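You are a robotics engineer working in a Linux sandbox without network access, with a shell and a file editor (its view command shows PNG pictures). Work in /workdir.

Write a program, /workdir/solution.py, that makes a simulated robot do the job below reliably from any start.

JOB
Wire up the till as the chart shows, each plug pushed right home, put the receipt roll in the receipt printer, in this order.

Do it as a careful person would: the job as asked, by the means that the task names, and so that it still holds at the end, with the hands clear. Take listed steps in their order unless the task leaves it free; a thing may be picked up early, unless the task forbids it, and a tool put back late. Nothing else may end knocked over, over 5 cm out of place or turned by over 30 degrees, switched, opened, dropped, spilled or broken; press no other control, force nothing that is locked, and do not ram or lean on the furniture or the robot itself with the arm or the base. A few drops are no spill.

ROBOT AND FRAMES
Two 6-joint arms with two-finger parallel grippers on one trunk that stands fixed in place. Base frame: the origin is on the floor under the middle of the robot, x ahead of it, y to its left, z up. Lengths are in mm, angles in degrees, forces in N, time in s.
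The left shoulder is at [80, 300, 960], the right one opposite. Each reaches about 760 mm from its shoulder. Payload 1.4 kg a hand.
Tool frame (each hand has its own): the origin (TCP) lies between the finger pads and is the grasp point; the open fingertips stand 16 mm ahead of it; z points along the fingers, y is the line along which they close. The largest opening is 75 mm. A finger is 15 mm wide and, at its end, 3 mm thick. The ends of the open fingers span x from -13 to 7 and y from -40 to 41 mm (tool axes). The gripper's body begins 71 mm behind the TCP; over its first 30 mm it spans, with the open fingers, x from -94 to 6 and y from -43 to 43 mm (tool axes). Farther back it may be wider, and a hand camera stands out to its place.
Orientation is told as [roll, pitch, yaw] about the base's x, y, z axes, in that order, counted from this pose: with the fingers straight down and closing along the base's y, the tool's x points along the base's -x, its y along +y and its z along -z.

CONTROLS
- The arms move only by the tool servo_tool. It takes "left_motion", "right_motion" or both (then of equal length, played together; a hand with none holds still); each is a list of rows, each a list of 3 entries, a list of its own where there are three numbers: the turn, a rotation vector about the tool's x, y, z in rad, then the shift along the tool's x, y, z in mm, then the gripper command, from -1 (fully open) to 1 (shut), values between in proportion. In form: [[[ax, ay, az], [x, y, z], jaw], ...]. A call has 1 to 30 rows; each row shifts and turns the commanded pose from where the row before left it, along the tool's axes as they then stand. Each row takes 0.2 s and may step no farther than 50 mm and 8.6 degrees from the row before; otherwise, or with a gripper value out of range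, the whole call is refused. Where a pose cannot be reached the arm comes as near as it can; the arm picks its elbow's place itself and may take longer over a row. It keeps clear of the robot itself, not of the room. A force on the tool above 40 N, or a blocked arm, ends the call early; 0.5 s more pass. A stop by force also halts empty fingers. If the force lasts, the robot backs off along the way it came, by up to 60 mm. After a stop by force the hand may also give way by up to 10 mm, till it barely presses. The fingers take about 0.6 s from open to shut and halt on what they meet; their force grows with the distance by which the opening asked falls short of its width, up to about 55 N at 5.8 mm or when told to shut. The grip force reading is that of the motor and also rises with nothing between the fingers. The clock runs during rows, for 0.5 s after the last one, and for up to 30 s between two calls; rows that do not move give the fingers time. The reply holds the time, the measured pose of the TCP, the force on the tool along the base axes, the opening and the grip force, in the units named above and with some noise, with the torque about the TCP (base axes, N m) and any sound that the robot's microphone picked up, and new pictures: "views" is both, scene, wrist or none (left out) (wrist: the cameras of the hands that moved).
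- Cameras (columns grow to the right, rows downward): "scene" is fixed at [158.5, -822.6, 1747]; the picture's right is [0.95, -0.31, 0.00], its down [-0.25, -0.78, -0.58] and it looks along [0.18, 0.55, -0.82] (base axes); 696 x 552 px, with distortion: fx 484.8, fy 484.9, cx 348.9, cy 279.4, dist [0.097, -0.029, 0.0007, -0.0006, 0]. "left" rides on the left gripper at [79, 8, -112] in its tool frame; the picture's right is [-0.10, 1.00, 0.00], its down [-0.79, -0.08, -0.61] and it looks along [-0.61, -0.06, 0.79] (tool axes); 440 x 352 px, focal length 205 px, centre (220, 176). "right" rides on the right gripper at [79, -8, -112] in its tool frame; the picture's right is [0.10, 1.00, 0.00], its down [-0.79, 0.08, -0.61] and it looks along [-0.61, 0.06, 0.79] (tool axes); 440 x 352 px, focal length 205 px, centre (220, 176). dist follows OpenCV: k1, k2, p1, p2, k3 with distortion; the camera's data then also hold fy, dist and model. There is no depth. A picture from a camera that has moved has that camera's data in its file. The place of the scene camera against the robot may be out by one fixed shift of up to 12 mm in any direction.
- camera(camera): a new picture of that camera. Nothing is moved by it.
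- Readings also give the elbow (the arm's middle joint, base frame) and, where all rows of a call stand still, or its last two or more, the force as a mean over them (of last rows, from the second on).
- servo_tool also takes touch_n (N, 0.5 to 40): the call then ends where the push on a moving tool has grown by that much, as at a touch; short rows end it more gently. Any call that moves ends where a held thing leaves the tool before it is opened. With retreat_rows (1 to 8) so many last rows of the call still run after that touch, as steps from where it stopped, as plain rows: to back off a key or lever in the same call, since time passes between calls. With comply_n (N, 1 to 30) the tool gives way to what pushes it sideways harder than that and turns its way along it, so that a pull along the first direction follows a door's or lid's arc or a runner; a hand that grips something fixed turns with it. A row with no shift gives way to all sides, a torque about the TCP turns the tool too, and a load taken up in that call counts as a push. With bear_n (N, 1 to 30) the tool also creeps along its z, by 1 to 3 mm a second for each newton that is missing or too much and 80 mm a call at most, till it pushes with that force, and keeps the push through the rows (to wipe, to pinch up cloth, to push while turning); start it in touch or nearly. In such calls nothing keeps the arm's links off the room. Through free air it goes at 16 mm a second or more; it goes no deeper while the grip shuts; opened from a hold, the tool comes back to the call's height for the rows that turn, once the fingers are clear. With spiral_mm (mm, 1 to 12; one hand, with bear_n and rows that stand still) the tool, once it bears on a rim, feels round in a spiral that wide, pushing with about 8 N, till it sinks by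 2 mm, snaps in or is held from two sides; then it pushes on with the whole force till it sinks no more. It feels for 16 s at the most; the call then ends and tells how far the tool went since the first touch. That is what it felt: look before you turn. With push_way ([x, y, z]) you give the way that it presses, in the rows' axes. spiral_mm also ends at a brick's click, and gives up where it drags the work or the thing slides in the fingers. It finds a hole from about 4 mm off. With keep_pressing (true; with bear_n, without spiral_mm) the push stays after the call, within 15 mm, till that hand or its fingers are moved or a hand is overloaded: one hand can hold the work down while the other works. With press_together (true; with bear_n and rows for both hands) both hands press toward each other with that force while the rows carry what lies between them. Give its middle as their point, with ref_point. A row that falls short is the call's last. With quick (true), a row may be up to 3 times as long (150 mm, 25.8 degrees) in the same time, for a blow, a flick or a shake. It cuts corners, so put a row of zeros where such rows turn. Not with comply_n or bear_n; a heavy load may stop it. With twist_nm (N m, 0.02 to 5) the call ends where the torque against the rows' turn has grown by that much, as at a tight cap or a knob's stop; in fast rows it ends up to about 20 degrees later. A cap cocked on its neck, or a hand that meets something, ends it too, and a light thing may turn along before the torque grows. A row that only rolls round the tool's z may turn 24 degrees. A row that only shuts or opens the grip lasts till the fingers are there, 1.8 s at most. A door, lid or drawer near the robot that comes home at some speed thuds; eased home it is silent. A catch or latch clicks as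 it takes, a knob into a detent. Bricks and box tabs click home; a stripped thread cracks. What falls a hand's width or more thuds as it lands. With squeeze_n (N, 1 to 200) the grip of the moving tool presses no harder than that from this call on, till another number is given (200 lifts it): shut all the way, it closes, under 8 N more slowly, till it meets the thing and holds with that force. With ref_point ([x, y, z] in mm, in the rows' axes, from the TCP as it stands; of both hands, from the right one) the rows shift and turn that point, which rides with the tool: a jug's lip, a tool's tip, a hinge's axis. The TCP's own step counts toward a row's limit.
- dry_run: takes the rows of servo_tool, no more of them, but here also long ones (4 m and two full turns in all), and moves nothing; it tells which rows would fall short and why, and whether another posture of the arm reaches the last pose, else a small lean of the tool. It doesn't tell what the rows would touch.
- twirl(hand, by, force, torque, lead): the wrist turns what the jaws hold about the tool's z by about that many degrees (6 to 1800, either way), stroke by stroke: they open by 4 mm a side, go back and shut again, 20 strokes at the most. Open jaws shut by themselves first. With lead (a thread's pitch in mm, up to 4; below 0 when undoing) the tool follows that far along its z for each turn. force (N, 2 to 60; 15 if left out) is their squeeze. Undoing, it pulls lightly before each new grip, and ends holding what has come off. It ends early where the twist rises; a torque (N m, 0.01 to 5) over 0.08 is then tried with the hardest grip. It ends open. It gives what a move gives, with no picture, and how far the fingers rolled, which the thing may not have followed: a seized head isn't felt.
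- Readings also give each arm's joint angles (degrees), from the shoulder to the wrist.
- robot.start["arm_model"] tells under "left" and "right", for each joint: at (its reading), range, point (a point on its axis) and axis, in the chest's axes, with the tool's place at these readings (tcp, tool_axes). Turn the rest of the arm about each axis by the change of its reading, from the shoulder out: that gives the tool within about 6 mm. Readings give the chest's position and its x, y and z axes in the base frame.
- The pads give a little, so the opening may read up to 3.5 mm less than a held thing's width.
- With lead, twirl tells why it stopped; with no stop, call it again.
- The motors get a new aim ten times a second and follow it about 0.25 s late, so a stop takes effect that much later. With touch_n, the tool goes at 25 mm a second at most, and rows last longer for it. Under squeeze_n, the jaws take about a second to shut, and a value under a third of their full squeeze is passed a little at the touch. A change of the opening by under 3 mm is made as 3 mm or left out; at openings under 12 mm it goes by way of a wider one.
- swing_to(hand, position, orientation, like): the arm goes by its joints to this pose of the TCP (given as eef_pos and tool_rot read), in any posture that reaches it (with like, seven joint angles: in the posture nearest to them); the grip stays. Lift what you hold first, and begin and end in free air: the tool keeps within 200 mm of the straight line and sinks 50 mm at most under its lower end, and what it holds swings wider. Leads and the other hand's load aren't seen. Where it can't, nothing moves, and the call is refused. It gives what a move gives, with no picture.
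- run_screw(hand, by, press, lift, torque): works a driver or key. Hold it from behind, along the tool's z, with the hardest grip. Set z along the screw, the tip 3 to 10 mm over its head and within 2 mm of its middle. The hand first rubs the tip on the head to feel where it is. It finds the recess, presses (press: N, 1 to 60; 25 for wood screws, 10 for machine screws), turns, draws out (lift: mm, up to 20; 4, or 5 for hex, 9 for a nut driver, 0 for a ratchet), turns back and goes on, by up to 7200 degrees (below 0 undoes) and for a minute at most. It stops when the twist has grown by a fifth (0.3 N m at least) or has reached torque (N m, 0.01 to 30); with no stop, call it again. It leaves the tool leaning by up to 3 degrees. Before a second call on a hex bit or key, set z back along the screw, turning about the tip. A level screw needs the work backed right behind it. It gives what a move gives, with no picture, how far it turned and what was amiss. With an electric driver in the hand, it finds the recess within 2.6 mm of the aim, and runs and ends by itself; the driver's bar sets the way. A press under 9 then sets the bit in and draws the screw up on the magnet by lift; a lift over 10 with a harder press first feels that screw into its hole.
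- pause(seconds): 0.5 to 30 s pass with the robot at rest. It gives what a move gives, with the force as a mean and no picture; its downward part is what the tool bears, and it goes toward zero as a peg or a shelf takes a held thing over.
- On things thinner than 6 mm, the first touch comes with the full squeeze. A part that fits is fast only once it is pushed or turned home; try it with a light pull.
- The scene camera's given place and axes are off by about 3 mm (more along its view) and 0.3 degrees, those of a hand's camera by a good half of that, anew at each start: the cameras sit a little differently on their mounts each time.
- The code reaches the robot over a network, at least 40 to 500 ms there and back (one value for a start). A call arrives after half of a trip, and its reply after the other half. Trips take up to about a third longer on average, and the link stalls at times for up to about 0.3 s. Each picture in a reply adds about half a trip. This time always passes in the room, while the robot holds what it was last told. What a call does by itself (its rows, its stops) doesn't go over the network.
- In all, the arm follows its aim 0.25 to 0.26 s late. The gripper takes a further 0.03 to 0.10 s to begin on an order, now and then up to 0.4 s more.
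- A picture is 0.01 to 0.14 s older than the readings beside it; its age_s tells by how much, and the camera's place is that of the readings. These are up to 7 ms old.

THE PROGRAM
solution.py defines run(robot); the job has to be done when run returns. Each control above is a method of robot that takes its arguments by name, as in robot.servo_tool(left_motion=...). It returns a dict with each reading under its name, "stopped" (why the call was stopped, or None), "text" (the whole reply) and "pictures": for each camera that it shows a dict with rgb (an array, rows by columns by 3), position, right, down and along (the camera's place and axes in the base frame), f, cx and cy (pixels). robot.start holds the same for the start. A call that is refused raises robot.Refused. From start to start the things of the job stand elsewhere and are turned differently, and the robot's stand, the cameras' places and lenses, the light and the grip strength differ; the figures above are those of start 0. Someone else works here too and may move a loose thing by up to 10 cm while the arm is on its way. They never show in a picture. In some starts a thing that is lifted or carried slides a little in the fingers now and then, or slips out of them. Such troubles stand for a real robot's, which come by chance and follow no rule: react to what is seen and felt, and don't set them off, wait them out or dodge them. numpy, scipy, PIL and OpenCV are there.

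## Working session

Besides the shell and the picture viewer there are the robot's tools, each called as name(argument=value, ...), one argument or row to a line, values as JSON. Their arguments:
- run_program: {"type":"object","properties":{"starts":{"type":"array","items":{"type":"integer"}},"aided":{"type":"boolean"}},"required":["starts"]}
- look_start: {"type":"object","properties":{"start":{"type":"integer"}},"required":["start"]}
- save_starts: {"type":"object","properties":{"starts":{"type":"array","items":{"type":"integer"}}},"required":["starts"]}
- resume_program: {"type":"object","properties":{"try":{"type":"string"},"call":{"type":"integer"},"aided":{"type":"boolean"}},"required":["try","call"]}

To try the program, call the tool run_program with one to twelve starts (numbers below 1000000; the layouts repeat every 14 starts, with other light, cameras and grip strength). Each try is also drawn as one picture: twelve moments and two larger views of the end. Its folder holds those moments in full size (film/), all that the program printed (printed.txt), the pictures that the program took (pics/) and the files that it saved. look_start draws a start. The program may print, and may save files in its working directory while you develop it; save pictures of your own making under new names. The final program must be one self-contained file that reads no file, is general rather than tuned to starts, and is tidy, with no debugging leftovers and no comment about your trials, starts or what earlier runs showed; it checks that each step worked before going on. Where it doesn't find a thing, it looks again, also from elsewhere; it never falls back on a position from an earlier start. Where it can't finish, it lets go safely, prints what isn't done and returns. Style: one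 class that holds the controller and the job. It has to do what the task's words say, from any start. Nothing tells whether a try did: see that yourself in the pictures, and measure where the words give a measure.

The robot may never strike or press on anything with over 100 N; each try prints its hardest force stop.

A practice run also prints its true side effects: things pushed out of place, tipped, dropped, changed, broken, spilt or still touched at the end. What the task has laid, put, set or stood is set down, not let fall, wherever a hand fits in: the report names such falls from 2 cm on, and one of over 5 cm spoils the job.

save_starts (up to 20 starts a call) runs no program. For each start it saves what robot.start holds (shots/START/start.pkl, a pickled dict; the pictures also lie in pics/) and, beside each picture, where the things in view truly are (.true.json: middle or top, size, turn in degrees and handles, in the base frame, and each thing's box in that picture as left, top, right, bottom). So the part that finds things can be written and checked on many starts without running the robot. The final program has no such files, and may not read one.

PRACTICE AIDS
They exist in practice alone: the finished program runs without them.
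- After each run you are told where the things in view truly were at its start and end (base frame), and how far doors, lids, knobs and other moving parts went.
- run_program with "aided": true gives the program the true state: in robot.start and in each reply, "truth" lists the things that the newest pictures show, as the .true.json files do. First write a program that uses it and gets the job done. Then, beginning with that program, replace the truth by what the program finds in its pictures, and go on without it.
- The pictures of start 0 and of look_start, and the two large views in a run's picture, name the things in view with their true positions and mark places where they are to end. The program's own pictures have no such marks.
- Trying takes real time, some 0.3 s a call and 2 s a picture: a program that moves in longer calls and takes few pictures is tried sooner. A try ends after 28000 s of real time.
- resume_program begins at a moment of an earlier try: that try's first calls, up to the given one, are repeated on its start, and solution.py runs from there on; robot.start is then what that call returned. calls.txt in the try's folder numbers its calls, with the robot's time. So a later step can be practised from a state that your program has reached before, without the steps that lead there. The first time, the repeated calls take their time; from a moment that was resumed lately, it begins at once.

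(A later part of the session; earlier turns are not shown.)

run_program(
  starts=[318,319,320,321,322,323,324,325,326,327,328,329],
)

```text
start 318: the program ran to its end; ended at 964 s after 353 calls; force stops 0; side effects: none; picture: runs/062_start318/film.png
truly, at the start (base frame, mm): white lead middle [354.0, 120.0, 743.0]; white plug middle [343.0, -53.0, 746.0], turned 177.0 degrees; white plug middle [364.0, 293.0, 746.0], turned -3.0 degrees; yellow lead middle [448.0, 162.0, 743.0]; yellow plug middle [486.0, -9.0, 747.0], turned -168.0 degrees; yellow plug middle [411.0, 333.0, 747.0], turned 12.0 degrees; red lead middle [515.0, -411.0, 743.0]; red plug middle [487.0, -238.0, 747.0], turned 9.0 degrees; red plug middle [544.0, -584.0, 747.0], turned -171.0 degrees; green lead middle [355.0, -384.0, 743.0]; green plug middle [369.0, -211.0, 745.0], turned -5.0 degrees; green plug middle [340.0, -557.0, 745.0], turned 175.0 degrees; blue lead middle [448.0, -309.0, 743.0]; blue plug middle [486.0, -140.0, 745.0], turned -12.0 degrees; blue plug middle [411.0, -478.0, 745.0], turned 168.0 degrees; receipt roll middle [500.0, 275.0, 769.0], turned 0.0 degrees
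truly, at the end (base frame, mm): white lead middle [462.0, 68.0, 796.0]; white plug middle [529.0, -50.0, 842.0], turned -90.0 degrees; white plug middle [529.0, 185.0, 770.0], turned -90.0 degrees; yellow lead middle [449.0, -6.0, 790.0]; yellow plug middle [531.0, -100.0, 843.0], turned -90.0 degrees; yellow plug middle [530.0, 80.0, 780.0], turned -90.0 degrees; red lead middle [439.0, -165.0, 796.0]; red plug middle [531.0, -210.0, 780.0], turned -90.0 degrees; red plug middle [530.0, -150.0, 842.0], turned -90.0 degrees; green lead middle [447.0, -267.0, 787.0]; green plug middle [529.0, -200.0, 843.0], turned -90.0 degrees; green plug middle [529.0, -355.0, 780.0], turned -90.0 degrees; blue lead middle [463.0, -348.0, 788.0]; blue plug middle [529.0, -250.0, 843.0], turned -90.0 degrees; blue plug middle [528.0, -465.0, 780.0], turned -90.0 degrees; receipt roll middle [602.0, 80.0, 804.0], turned 0.0 degrees
The till is wired up and the roll is in the printer.

start 319: the program ran to its end; ended at 957 s after 345 calls; force stops 0; side effects: none; picture: runs/062_start319/film.png
truly, at the start (base frame, mm): white lead middle [312.0, 176.0, 743.0]; white plug middle [298.0, 2.0, 746.0], turned 175.0 degrees; white plug middle [326.0, 349.0, 746.0], turned -5.0 degrees; yellow lead middle [388.0, 175.0, 743.0]; yellow plug middle [407.0, 0.0, 747.0], turned -174.0 degrees; yellow plug middle [369.0, 349.0, 747.0], turned 6.0 degrees; red lead middle [438.0, -216.0, 743.0]; red plug middle [454.0, -41.0, 747.0], turned -5.0 degrees; red plug middle [422.0, -391.0, 747.0], turned 175.0 degrees; green lead middle [300.0, -246.0, 743.0]; green plug middle [307.0, -73.0, 745.0], turned -2.0 degrees; blue lead middle [485.0, -363.0, 743.0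]; blue plug middle [451.0, -194.0, 745.0], turned 11.0 degrees; blue plug middle [516.0, -535.0, 745.0], turned -169.0 degrees; receipt roll middle [450.0, 375.0, 769.0], turned 0.0 degrees; receipt printer top [550.0, 180.0, 780.0], turned -90.0 degrees
truly, at the end (base frame, mm): white lead middle [413.0, 168.0, 794.0]; white plug middle [479.0, 50.0, 843.0], turned -90.0 degrees; white plug middle [479.0, 285.0, 770.0], turned -90.0 degrees; yellow lead middle [396.0, 96.0, 796.0]; yellow plug middle [481.0, 0.0, 843.0], turned -90.0 degrees; yellow plug middle [481.0, 180.0, 780.0], turned -90.0 degrees; red lead middle [388.0, -72.0, 792.0]; red plug middle [481.0, -50.0, 843.0], turned -90.0 degrees; red plug middle [481.0, -110.0, 780.0], turned -90.0 degrees; green lead middle [397.0, -168.0, 787.0]; green plug middle [478.0, -100.0, 843.0], turned -90.0 degrees; green plug middle [478.0, -255.0, 780.0], turned -90.0 degrees; blue lead middle [408.0, -255.0, 802.0]; blue plug middle [478.0, -150.0, 843.0], turned -90.0 degrees; blue plug middle [479.0, -365.0, 780.0], turned -90.0 degrees; receipt roll middle [551.0, 179.0, 804.0], turned -1.0 degrees
The till is wired up and the roll is in the printer.

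start 320: the program ran to its end; ended at 925 s after 348 calls; force stops 0; side effects: none; picture: runs/062_start320/film.png
truly, at the start (base frame, mm): white lead middle [329.0, 200.0, 743.0]; white plug middle [340.0, 26.0, 746.0], turned -176.0 degrees; white plug middle [318.0, 373.0, 746.0], turned 4.0 degrees; yellow lead middle [440.0, 90.0, 743.0]; yellow plug middle [465.0, -84.0, 747.0], turned -172.0 degrees; yellow plug middle [416.0, 264.0, 747.0], turned 8.0 degrees; red lead middle [378.0, -210.0, 744.0]; red plug middle [402.0, -35.0, 747.0], turned -6.0 degrees; red plug middle [356.0, -385.0, 747.0], turned 176.0 degrees; green lead middle [432.0, -371.0, 744.0]; green plug middle [467.0, -200.0, 745.0], turned -2.0 degrees; green plug middle [375.0, -535.0, 745.0], turned 164.0 degrees; blue lead middle [406.0, -269.0, 743.0]; blue plug middle [365.0, -108.0, 745.0], turned 2.0 degrees; blue plug middle [448.0, -428.0, 745.0], turned -178.0 degrees; receipt roll middle [450.0, 375.0, 769.0], turned 0.0 degrees
truly, at the end (base frame, mm): white lead middle [413.0, 170.0, 799.0]; white plug middle [479.0, 50.0, 843.0], turned -103.0 degrees; white plug middle [479.0, 285.0, 770.0], turned -90.0 degrees; yellow lead middle [398.0, 93.0, 791.0]; yellow plug middle [481.0, 0.0, 843.0], turned -90.0 degrees; yellow plug middle [481.0, 180.0, 780.0], turned -90.0 degrees; red lead middle [387.0, -71.0, 792.0]; red plug middle [481.0, -50.0, 843.0], turned -90.0 degrees; red plug middle [481.0, -110.0, 780.0], turned -90.0 degrees; green lead middle [397.0, -167.0, 787.0]; green plug middle [478.0, -100.0, 843.0], turned -90.0 degrees; green plug middle [478.0, -255.0, 780.0], turned -90.0 degrees; blue lead middle [410.0, -256.0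, 793.0]; blue plug middle [478.0, -150.0, 843.0], turned -90.0 degrees; blue plug middle [478.0, -365.0, 780.0], turned -90.0 degrees; receipt roll middle [550.0, 180.0, 804.0], turned 0.0 degrees
The till is wired up and the roll is in the printer.

start 321: the program ran to its end; ended at 1028 s after 356 calls; force stops 0; side effects: none; picture: runs/062_start321/film.png
truly, at the start (base frame, mm): white lead middle [317.0, 158.0, 743.0]; white plug middle [302.0, -15.0, 746.0], turned 175.0 degrees; white plug middle [332.0, 331.0, 746.0], turned -5.0 degrees; yellow lead middle [469.0, -22.0, 743.0]; yellow plug middle [468.0, -197.0, 747.0], turned 180.0 degrees; yellow plug middle [470.0, 154.0, 747.0], turned 0.0 degrees; red lead middle [463.0, -409.0, 743.0]; red plug middle [432.0, -237.0, 747.0], turned 10.0 degrees; red plug middle [494.0, -582.0, 747.0], turned -170.0 degrees; green lead middle [329.0, -297.0, 743.0]; green plug middle [313.0, -124.0, 745.0], turned 5.0 degrees; green plug middle [344.0, -469.0, 745.0], turned -175.0 degrees; blue lead middle [368.0, -380.0, 743.0]; blue plug middle [368.0, -207.0, 745.0], turned 0.0 degrees; blue plug middle [368.0, -553.0, 745.0], turned 180.0 degrees; receipt roll middle [450.0, 275.0, 769.0], turned 0.0 degrees
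truly, at the end (base frame, mm): white lead middle [412.0, 68.0, 796.0]; white plug middle [479.0, -50.0, 843.0], turned -90.0 degrees; white plug middle [479.0, 185.0, 770.0], turned -89.0 degrees; yellow lead middle [398.0, -5.0, 794.0]; yellow plug middle [481.0, 80.0, 780.0], turned -90.0 degrees; red lead middle [387.0, -176.0, 795.0]; red plug middle [481.0, -210.0, 780.0], turned -90.0 degrees; green lead middle [398.0, -266.0, 787.0]; green plug middle [478.0, -200.0, 843.0], turned -90.0 degrees; green plug middle [479.0, -355.0, 780.0], turned -90.0 degrees; blue lead middle [413.0, -348.0, 789.0]; blue plug middle [479.0, -250.0, 843.0], turned -90.0 degrees; blue plug middle [479.0, -465.0, 780.0], turned -90.0 degrees; receipt roll middle [551.0, 79.0, 804.0], turned 0.0 degrees; receipt printer top [550.0, 80.0, 780.0], turned -90.0 degrees
Setback: a red plug lies tipped.
The till is wired up and the roll is in the printer.

start 322: the program ran to its end; ended at 1015 s after 362 calls; force stops 0; side effects: none; picture: runs/062_start322/film.png
truly, at the start (base frame, mm): white lead middle [470.0, 142.0, 744.0]; white plug middle [459.0, -31.0, 746.0], turned 177.0 degrees; white plug middle [472.0, 316.0, 747.0], turned 1.0 degrees; yellow lead middle [490.0, 69.0, 745.0]; yellow plug middle [512.0, -102.0, 747.0], turned -178.0 degrees; yellow plug middle [442.0, 237.0, 748.0], turned 21.0 degrees; red lead middle [463.0, -346.0, 743.0]; red plug middle [449.0, -171.0, 747.0], turned 4.0 degrees; red plug middle [476.0, -521.0, 747.0], turned -176.0 degrees; green lead middle [369.0, -476.0, 743.0]; green plug middle [369.0, -302.0, 745.0], turned 0.0 degrees; green plug middle [369.0, -649.0, 745.0], turned 180.0 degrees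; blue lead middle [521.0, -382.0, 743.0]; blue plug middle [521.0, -208.0, 745.0], turned 0.0 degrees; blue plug middle [521.0, -555.0, 745.0], turned 180.0 degrees; receipt roll middle [500.0, 225.0, 769.0], turned 0.0 degrees
truly, at the end (base frame, mm): white lead middle [463.0, 18.0, 798.0]; white plug middle [529.0, -100.0, 843.0], turned -89.0 degrees; white plug middle [529.0, 135.0, 770.0], turned -90.0 degrees; yellow lead middle [449.0, -56.0, 791.0]; yellow plug middle [530.0, 30.0, 780.0], turned -90.0 degrees; yellow plug middle [531.0, -150.0, 843.0], turned -90.0 degrees; red lead middle [437.0, -222.0, 791.0]; red plug middle [531.0, -200.0, 843.0], turned -90.0 degrees; red plug middle [530.0, -260.0, 780.0], turned -90.0 degrees; green lead middle [449.0, -314.0, 785.0]; green plug middle [528.0, -250.0, 843.0], turned -90.0 degrees; green plug middle [528.0, -405.0, 780.0], turned -90.0 degrees; blue lead middle [464.0, -397.0, 788.0]; blue plug middle [529.0, -300.0, 843.0], turned -90.0 degrees; blue plug middle [529.0, -515.0, 780.0], turned -90.0 degrees; receipt roll middle [604.0, 30.0, 804.0], turned 0.0 degrees
The till is wired up and the roll is in the printer.

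start 323: the program ran to its end; ended at 2705 s after 925 calls; force stops 0; side effects: till lead yellow b on the floor; picture: runs/062_start323/film.png
truly, at the start (base frame, mm): white lead middle [345.0, 136.0, 743.0]; white plug middle [312.0, -35.0, 746.0], turned 169.0 degrees; white plug middle [377.0, 306.0, 746.0], turned -11.0 degrees; yellow lead middle [419.0, 135.0, 744.0]; yellow plug middle [408.0, -43.0, 747.0], turned 173.0 degrees; yellow plug middle [450.0, 305.0, 747.0], turned -7.0 degrees; red lead middle [416.0, -395.0, 743.0]; red plug middle [417.0, -226.0, 747.0], turned -11.0 degrees; red plug middle [426.0, -567.0, 747.0], turned 177.0 degrees; green lead middle [305.0, -370.0, 743.0]; green plug middle [303.0, -197.0, 745.0], turned 1.0 degrees; green plug middle [307.0, -544.0, 745.0], turned -179.0 degrees; blue lead middle [450.0, -496.0, 745.0]; blue plug middle [438.0, -330.0, 746.0], turned -8.0 degrees; blue plug middle [454.0, -661.0, 745.0], turned 167.0 degrees; receipt roll middle [450.0, 225.0, 769.0], turned 0.0 degrees
truly, at the end (base frame, mm): white lead middle [413.0, 18.0, 796.0]; white plug middle [479.0, -100.0, 843.0], turned -90.0 degrees; white plug middle [479.0, 135.0, 770.0], turned -90.0 degrees; yellow lead middle [216.0, -36.0, 43.0]; yellow plug middle [286.0, 96.0, 8.0], turned 27.0 degrees; red lead middle [387.0, -222.0, 791.0]; red plug middle [481.0, -200.0, 843.0], turned -90.0 degrees; red plug middle [481.0, -260.0, 780.0], turned -90.0 degrees; green lead middle [399.0, -314.0, 786.0]; green plug middle [478.0, -250.0, 843.0], turned -90.0 degrees; green plug middle [478.0, -405.0, 780.0], turned -90.0 degrees; blue lead middle [413.0, -398.0, 788.0]; blue plug middle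 [478.0, -300.0, 843.0], turned -90.0 degrees; blue plug middle [479.0, -515.0, 780.0], turned -90.0 degrees; receipt roll middle [450.0, 225.0, 769.0], turned 0.0 degrees; receipt printer top [550.0, 30.0, 780.0], turned -90.0 degrees
Setback: a yellow plug lies tipped.
Setback: a yellow plug is not where it was.
Setback: a yellow plug is not where it was.
Setback: no yellow plug is within reach.
Setback: no yellow plug is within reach.
Setback: no yellow plug is within reach.
Setback: no yellow plug is within reach.
Setback: no yellow plug is within reach.
Setback: no yellow plug is within reach.
Setback: no yellow plug is within reach.
Setback: no yellow plug is within reach.
Setback: no yellow plug is within reach.
Setback: no yellow plug is within reach.
Setback: no yellow plug is within reach.
Setback: no yellow plug is within reach.
Setback: no yellow plug is within reach.
Setback: no yellow plug is within reach.
Setback: no yellow plug is within reach.
Setback: no yellow plug is within reach.
Setback: no yellow plug is within reach.
Setback: no yellow plug is within reach.
Setback: no yellow plug is within reach.
Setback: no yellow plug is within reach.
Setback: no yellow plug is within reach.
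Setback: no yellow plug is within reach.
Setback: no yellow plug is within reach.
Setback: no yellow plug is within reach.
Not done: the till PRINTER socket lacks its plug; the receipt printer socket lacks its plug; the roll is not in the printer.

start 324: the program ran to its end; ended at 945 s after 348 calls; force stops 0; side effects: none; picture: runs/062_start324/film.png
truly, at the start (base frame, mm): white lead middle [327.0, 206.0, 743.0]; white plug middle [347.0, 33.0, 746.0], turned -173.0 degrees; white plug middle [307.0, 378.0, 746.0], turned 7.0 degrees; yellow lead middle [419.0, 111.0, 743.0]; yellow plug middle [445.0, -62.0, 747.0], turned -171.0 degrees; yellow plug middle [393.0, 285.0, 747.0], turned 8.0 degrees; red lead middle [469.0, -342.0, 743.0]; red plug middle [459.0, -167.0, 747.0], turned 3.0 degrees; red plug middle [479.0, -517.0, 747.0], turned -177.0 degrees; green lead middle [313.0, -277.0, 743.0]; green plug middle [310.0, -103.0, 745.0], turned 1.0 degrees; green plug middle [316.0, -450.0, 745.0], turned -179.0 degrees; blue lead middle [415.0, -340.0, 743.0]; blue plug middle [393.0, -168.0, 745.0], turned 7.0 degrees; blue plug middle [437.0, -512.0, 745.0], turned -173.0 degrees; receipt roll middle [450.0, 325.0, 769.0], turned 0.0 degrees
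truly, at the end (base frame, mm): white lead middle [412.0, 118.0, 798.0]; white plug middle [479.0, 0.0, 843.0], turned -90.0 degrees; white plug middle [479.0, 235.0, 770.0], turned -89.0 degrees; yellow lead middle [397.0, 45.0, 794.0]; yellow plug middle [480.0, -50.0, 843.0], turned -90.0 degrees; yellow plug middle [481.0, 130.0, 780.0], turned -90.0 degrees; red lead middle [388.0, -122.0, 793.0]; red plug middle [481.0, -160.0, 780.0], turned -90.0 degrees; red plug middle [481.0, -100.0, 843.0], turned -90.0 degrees; green lead middle [395.0, -221.0, 789.0]; green plug middle [478.0, -150.0, 843.0], turned -90.0 degrees; green plug middle [478.0, -305.0, 780.0], turned -90.0 degrees; blue lead middle [412.0, -299.0, 788.0]; blue plug middle [479.0, -200.0, 843.0], turned -90.0 degrees; blue plug middle [479.0, -415.0, 780.0], turned -90.0 degrees; receipt roll middle [550.0, 129.0, 804.0], turned 0.0 degrees
The till is wired up and the roll is in the printer.

start 325: the program ran to its end; ended at 1225 s after 393 calls; force stops 0; side effects: none; picture: runs/062_start325/film.png
truly, at the start (base frame, mm): white lead middle [395.0, 59.0, 743.0]; white plug middle [404.0, -112.0, 746.0], turned 177.0 degrees; white plug middle [395.0, 229.0, 747.0], turned -9.0 degrees; yellow lead middle [382.0, 196.0, 743.0]; yellow plug middle [390.0, 20.0, 748.0], turned -179.0 degrees; yellow plug middle [357.0, 371.0, 747.0], turned 10.0 degrees; red lead middle [443.0, -370.0, 743.0]; red plug middle [447.0, -195.0, 747.0], turned -1.0 degrees; red plug middle [439.0, -546.0, 747.0], turned 179.0 degrees; green lead middle [310.0, -366.0, 743.0]; green plug middle [325.0, -194.0, 745.0], turned -5.0 degrees; blue lead middle [350.0, -282.0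, 743.0]; blue plug middle [320.0, -110.0, 745.0], turned 5.0 degrees; blue plug middle [350.0, -455.0, 745.0], turned -175.0 degrees; receipt roll middle [450.0, 325.0, 769.0], turned 0.0 degrees; receipt printer top [550.0, 130.0, 780.0], turned -90.0 degrees
truly, at the end (base frame, mm): white lead middle [412.0, 114.0, 805.0]; white plug middle [479.0, 235.0, 770.0], turned 90.0 degrees; white plug middle [479.0, 0.0, 843.0], turned 90.0 degrees; yellow lead middle [404.0, 49.0, 784.0]; yellow plug middle [480.0, -49.0, 843.0], turned -92.0 degrees; yellow plug middle [480.0, 130.0, 780.0], turned -90.0 degrees; red lead middle [387.0, -126.0, 790.0]; red plug middle [480.0, -100.0, 843.0], turned -90.0 degrees; red plug middle [480.0, -160.0, 779.0], turned -90.0 degrees; green lead middle [398.0, -216.0, 786.0]; green plug middle [479.0, -150.0, 843.0], turned -90.0 degrees; green plug middle [479.0, -305.0, 780.0], turned -90.0 degrees; blue lead middle [407.0, -303.0, 793.0]; blue plug middle [479.0, -200.0, 843.0], turned -90.0 degrees; blue plug middle [479.0, -415.0, 780.0], turned -90.0 degrees; receipt roll middle [551.0, 128.0, 804.0], turned 0.0 degrees
Setback: a red plug has moved.
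The till is wired up and the roll is in the printer.

start 326: the program ran to its end; ended at 1082 s after 348 calls; force stops 0; side effects: none; picture: runs/062_start326/film.png
truly, at the start (base frame, mm): white lead middle [378.0, 143.0, 743.0]; white plug middle [376.0, -31.0, 746.0], turned 179.0 degrees; white plug middle [380.0, 317.0, 746.0], turned -1.0 degrees; yellow lead middle [530.0, 190.0, 743.0]; yellow plug middle [511.0, 13.0, 747.0], turned 178.0 degrees; yellow plug middle [523.0, 363.0, 747.0], turned -2.0 degrees; red lead middle [495.0, -411.0, 743.0]; red plug middle [512.0, -237.0, 747.0], turned -6.0 degrees; red plug middle [478.0, -586.0, 747.0], turned 174.0 degrees; green lead middle [358.0, -284.0, 743.0]; green plug middle [352.0, -110.0, 745.0], turned 2.0 degrees; green plug middle [364.0, -457.0, 745.0], turned -178.0 degrees; blue lead middle [435.0, -314.0, 743.0]; blue plug middle [440.0, -140.0, 745.0], turned -2.0 degrees; blue plug middle [430.0, -487.0, 745.0], turned 178.0 degrees; receipt roll middle [500.0, 275.0, 769.0], turned 0.0 degrees
truly, at the end (base frame, mm): white lead middle [462.0, 68.0, 796.0]; white plug middle [529.0, -50.0, 843.0], turned -90.0 degrees; white plug middle [529.0, 185.0, 770.0], turned -90.0 degrees; yellow lead middle [445.0, -22.0, 796.0]; yellow plug middle [531.0, -100.0, 843.0], turned -90.0 degrees; yellow plug middle [530.0, 80.0, 780.0], turned -91.0 degrees; red lead middle [436.0, -179.0, 792.0]; red plug middle [531.0, -150.0, 843.0], turned -90.0 degrees; red plug middle [530.0, -210.0, 780.0], turned -90.0 degrees; green lead middle [448.0, -265.0, 787.0]; green plug middle [529.0, -200.0, 843.0], turned -90.0 degrees; green plug middle [529.0, -355.0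, 780.0], turned -90.0 degrees; blue lead middle [463.0, -348.0, 788.0]; blue plug middle [528.0, -250.0, 843.0], turned -90.0 degrees; blue plug middle [529.0, -465.0, 780.0], turned -90.0 degrees; receipt roll middle [599.0, 79.0, 804.0], turned 0.0 degrees
The till is wired up and the roll is in the printer.

start 327: the program ran to its end; ended at 1166 s after 413 calls; force stops 0; side effects: none; picture: runs/062_start327/film.png
truly, at the start (base frame, mm): white lead middle [315.0, 7.0, 743.0]; white plug middle [318.0, -167.0, 746.0], turned -179.0 degrees; white plug middle [311.0, 181.0, 746.0], turned 1.0 degrees; yellow lead middle [408.0, 86.0, 743.0]; yellow plug middle [438.0, -87.0, 747.0], turned -170.0 degrees; yellow plug middle [379.0, 259.0, 747.0], turned 10.0 degrees; red lead middle [429.0, -407.0, 744.0]; red plug middle [400.0, -234.0, 747.0], turned 9.0 degrees; red plug middle [454.0, -580.0, 747.0], turned -174.0 degrees; green lead middle [309.0, -409.0, 743.0]; green plug middle [296.0, -236.0, 745.0], turned 4.0 degrees; green plug middle [322.0, -582.0, 745.0], turned -176.0 degrees; blue lead middle [433.0, -424.0, 743.0]; blue plug middle [464.0, -253.0, 745.0], turned -10.0 degrees; blue plug middle [401.0, -594.0, 745.0], turned 169.0 degrees; receipt roll middle [450.0, 225.0, 769.0], turned 0.0 degrees
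truly, at the end (base frame, mm): white lead middle [412.0, 20.0, 797.0]; white plug middle [479.0, -99.0, 843.0], turned -92.0 degrees; white plug middle [479.0, 135.0, 770.0], turned -90.0 degrees; yellow lead middle [398.0, -56.0, 791.0]; yellow plug middle [480.0, 30.0, 780.0], turned -90.0 degrees; yellow plug middle [480.0, -150.0, 843.0], turned -91.0 degrees; red lead middle [387.0, -221.0, 792.0]; red plug middle [481.0, -200.0, 843.0], turned -90.0 degrees; red plug middle [480.0, -260.0, 780.0], turned -90.0 degrees; green lead middle [398.0, -315.0, 786.0]; green plug middle [478.0, -250.0, 843.0], turned -90.0 degrees; green plug middle [479.0, -405.0, 780.0], turned -90.0 degrees; blue lead middle [413.0, -398.0, 788.0]; blue plug middle [478.0, -300.0, 843.0], turned -90.0 degrees; blue plug middle [478.0, -515.0, 780.0], turned -90.0 degrees; receipt roll middle [551.0, 33.0, 804.0], turned -1.0 degrees
Setback: a yellow plug has moved.
Setback: the fingers missed a red plug.
The till is wired up and the roll is in the printer.

start 328: the program ran to its end; ended at 1070 s after 373 calls; force stops 0; side effects: none; picture: runs/062_start328/film.png
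truly, at the start (base frame, mm): white lead middle [414.0, 64.0, 743.0]; white plug middle [434.0, -109.0, 746.0], turned -173.0 degrees; white plug middle [394.0, 236.0, 746.0], turned 7.0 degrees; yellow lead middle [457.0, -13.0, 743.0]; yellow plug middle [456.0, -188.0, 747.0], turned 180.0 degrees; yellow plug middle [459.0, 163.0, 747.0], turned -1.0 degrees; red lead middle [425.0, -375.0, 743.0]; red plug middle [406.0, -202.0, 747.0], turned 5.0 degrees; red plug middle [444.0, -548.0, 747.0], turned -175.0 degrees; green lead middle [350.0, -300.0, 743.0]; green plug middle [353.0, -127.0, 745.0], turned -1.0 degrees; green plug middle [347.0, -474.0, 745.0], turned 179.0 degrees; blue lead middle [416.0, -447.0, 744.0]; blue plug middle [447.0, -276.0, 746.0], turned -12.0 degrees; receipt roll middle [450.0, 275.0, 769.0], turned 0.0 degrees; receipt printer top [550.0, 80.0, 780.0], turned -90.0 degrees
truly, at the end (base frame, mm): white lead middle [412.0, 68.0, 797.0]; white plug middle [479.0, -50.0, 842.0], turned -90.0 degrees; white plug middle [479.0, 185.0, 770.0], turned -90.0 degrees; yellow lead middle [397.0, -6.0, 793.0]; yellow plug middle [480.0, -100.0, 842.0], turned -90.0 degrees; yellow plug middle [479.0, 80.0, 780.0], turned -89.0 degrees; red lead middle [388.0, -178.0, 792.0]; red plug middle [480.0, -210.0, 780.0], turned -90.0 degrees; red plug middle [480.0, -150.0, 843.0], turned -90.0 degrees; green lead middle [399.0, -264.0, 785.0]; green plug middle [479.0, -200.0, 843.0], turned -90.0 degrees; green plug middle [478.0, -355.0, 780.0], turned -90.0 degrees; blue lead middle [413.0, -348.0, 788.0]; blue plug middle [479.0, -250.0, 843.0], turned -90.0 degrees; blue plug middle [479.0, -465.0, 780.0], turned -90.0 degrees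; receipt roll middle [551.0, 79.0, 804.0], turned -1.0 degrees
The till is wired up and the roll is in the printer.

start 329: the program ran to its end; ended at 946 s after 332 calls; force stops 0; side effects: none; picture: runs/062_start329/film.png
truly, at the start (base frame, mm): white lead middle [333.0, 107.0, 743.0]; white plug middle [322.0, -65.0, 746.0], turned -180.0 degrees; white plug middle [382.0, 268.0, 746.0], turned -26.0 degrees; yellow lead middle [372.0, 9.0, 743.0]; yellow plug middle [368.0, -165.0, 747.0], turned -180.0 degrees; yellow plug middle [397.0, 180.0, 747.0], turned -15.0 degrees; red lead middle [444.0, -424.0, 743.0]; red plug middle [428.0, -249.0, 747.0], turned 6.0 degrees; red plug middle [462.0, -598.0, 747.0], turned -174.0 degrees; green lead middle [303.0, -464.0, 743.0]; green plug middle [288.0, -291.0, 745.0], turned 5.0 degrees; green plug middle [318.0, -637.0, 745.0], turned -175.0 degrees; blue lead middle [330.0, -391.0, 743.0]; blue plug middle [301.0, -220.0, 745.0], turned 10.0 degrees; blue plug middle [358.0, -562.0, 745.0], turned -170.0 degrees; receipt roll middle [450.0, 225.0, 769.0], turned 0.0 degrees
truly, at the end (base frame, mm): white lead middle [413.0, 18.0, 797.0]; white plug middle [479.0, -100.0, 843.0], turned -90.0 degrees; white plug middle [479.0, 135.0, 770.0], turned -89.0 degrees; yellow lead middle [398.0, -55.0, 791.0]; yellow plug middle [481.0, -150.0, 843.0], turned -90.0 degrees; yellow plug middle [481.0, 30.0, 780.0], turned -90.0 degrees; red lead middle [389.0, -221.0, 793.0]; red plug middle [481.0, -260.0, 780.0], turned -90.0 degrees; red plug middle [481.0, -200.0, 843.0], turned -90.0 degrees; green lead middle [399.0, -314.0, 786.0]; green plug middle [478.0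, -250.0, 843.0], turned -90.0 degrees; green plug middle [478.0, -405.0, 780.0], turned -90.0 degrees; blue lead middle [413.0, -398.0, 789.0]; blue plug middle [479.0, -300.0, 843.0], turned -90.0 degrees; blue plug middle [479.0, -515.0, 780.0], turned -90.0 degrees; receipt roll middle [549.0, 30.0, 804.0], turned -1.0 degrees
The till is wired up and the roll is in the printer.
```

View /workdir/runs/062_start323/film.png

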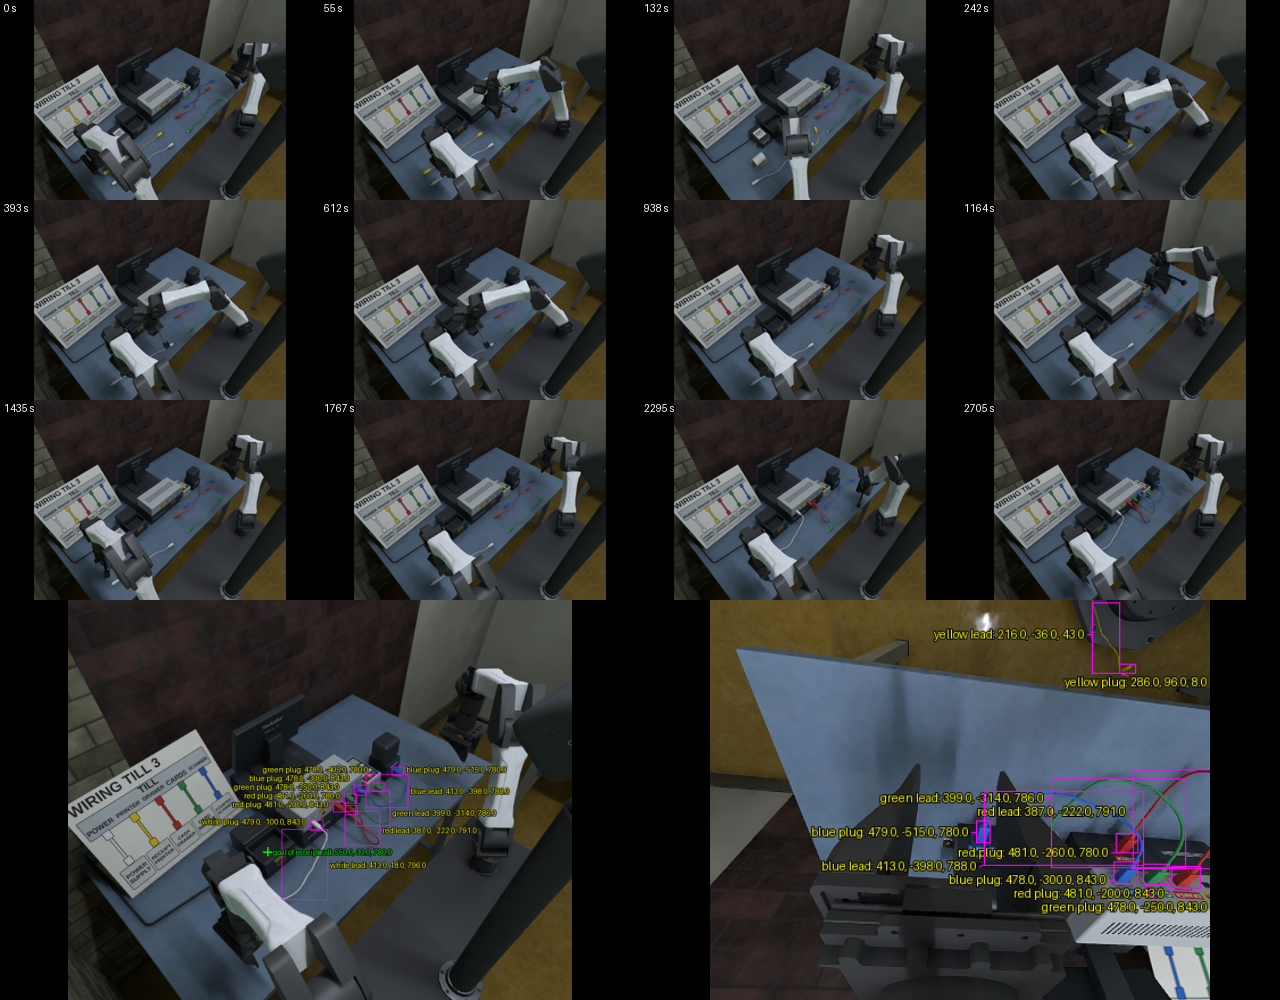

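```bash
cd /workdir && cp -r src src_v11 && ls runs/062_start323 && ls runs/062_start323/pics | wc -l && head -150 runs/062_start323/calls.txt | cut -c1-150
```

```text
calls.txt
film
film.png
pics
printed.txt
solution.py
672
1 6.4 s servo_tool
2 7.5 s servo_tool
3 10.9 s servo_tool
4 11.9 s servo_tool
5 15.9 s servo_tool
6 16.9 s servo_tool
7 21.4 s servo_tool
8 25.9 s servo_tool
9 26.9 s servo_tool
10 30.4 s servo_tool
11 31.5 s servo_tool
12 35.6 s servo_tool
13 36.6 s servo_tool
14 41.5 s servo_tool
15 44.9 s servo_tool
16 46.0 s servo_tool
17 49.6 s servo_tool
18 55.0 s servo_tool
19 56.1 s servo_tool
20 60.5 s servo_tool
21 61.6 s servo_tool
22 68.0 s servo_tool
23 74.0 s servo_tool
24 75.0 s servo_tool
25 77.7 s servo_tool
26 80.7 s servo_tool
27 81.8 s servo_tool
28 85.0 s servo_tool
29 88.7 s servo_tool
30 90.8 s servo_tool
31 101.1 s servo_tool
32 103.6 s servo_tool
33 106.8 s servo_tool
34 113.7 s servo_tool
35 114.7 s servo_tool
36 117.8 s servo_tool
37 118.9 s servo_tool
38 122.3 s servo_tool
39 123.3 s servo_tool
40 126.7 s servo_tool
41 127.7 s servo_tool
42 131.5 s servo_tool
43 134.3 s servo_tool
44 137.6 s servo_tool
45 141.7 s servo_tool
46 144.0 s servo_tool
47 146.6 s servo_tool
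48 151.3 s servo_tool
49 156.3 s servo_tool
50 157.3 s servo_tool
51 162.9 s servo_tool
52 163.9 s servo_tool
53 191.9 s servo_tool
54 192.9 s servo_tool
55 195.7 s servo_tool
56 198.8 s servo_tool
57 199.8 s servo_tool
58 203.1 s servo_tool
59 206.9 s servo_tool
60 209.0 s servo_tool
61 213.5 s servo_tool
62 215.7 s servo_tool
63 218.4 s servo_tool
64 221.2 s servo_tool
65 227.3 s servo_tool
66 228.4 s servo_tool
67 231.5 s servo_tool
68 232.5 s servo_tool
69 236.3 s servo_tool
70 237.3 s servo_tool
71 242.0 s servo_tool
72 243.1 s servo_tool
73 253.0 s servo_tool
74 258.2 s servo_tool
75 259.2 s servo_tool
76 264.6 s servo_tool
77 265.6 s servo_tool
78 269.7 s servo_tool
79 270.8 s servo_tool
80 274.5 s servo_tool
81 275.6 s servo_tool
82 280.1 s servo_tool
83 281.2 s servo_tool
84 284.8 s servo_tool
85 285.8 s servo_tool
86 289.6 s servo_tool
87 290.6 s servo_tool
88 295.1 s servo_tool
89 296.1 s servo_tool
90 300.7 s servo_tool
91 306.9 s servo_tool
92 307.9 s servo_tool
93 311.4 s servo_tool
94 312.4 s servo_tool
95 316.1 s servo_tool
96 317.2 s servo_tool
97 320.9 s servo_tool
98 321.9 s servo_tool
99 328.4 s servo_tool
100 331.8 s servo_tool
101 332.9 s servo_tool
102 336.2 s servo_tool
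103 341.6 s servo_tool
104 342.7 s servo_tool
105 348.7 s servo_tool
106 351.5 s servo_tool
107 352.5 s servo_tool
108 355.8 s servo_tool
109 360.2 s servo_tool
110 361.2 s servo_tool
111 364.8 s servo_tool
112 365.9 s servo_tool
113 369.3 s servo_tool
114 370.4 s servo_tool
115 373.8 s servo_tool
116 374.9 s servo_tool
117 379.2 s servo_tool
118 380.2 s servo_tool
119 387.3 s servo_tool
120 388.4 s servo_tool
121 393.0 s servo_tool
122 394.0 s servo_tool
123 401.3 s servo_tool
124 404.2 s servo_tool
125 405.4 s servo_tool
126 409.0 s servo_tool
127 414.4 s servo_tool
128 415.5 s servo_tool
129 421.6 s servo_tool
130 424.3 s servo_tool
131 425.4 s servo_tool
132 428.8 s servo_tool
133 433.3 s servo_tool
134 434.4 s servo_tool
135 438.0 s servo_tool
136 439.1 s servo_tool
137 442.4 s servo_tool
138 443.5 s servo_tool
139 446.9 s servo_tool
140 448.0 s servo_tool
141 452.3 s servo_tool
142 453.4 s servo_tool
143 460.5 s servo_tool
144 461.5 s servo_tool
145 466.0 s servo_tool
146 467.1 s servo_tool
147 474.4 s servo_tool
148 477.1 s servo_tool
149 478.2 s servo_tool
150 481.9 s servo_tool
```

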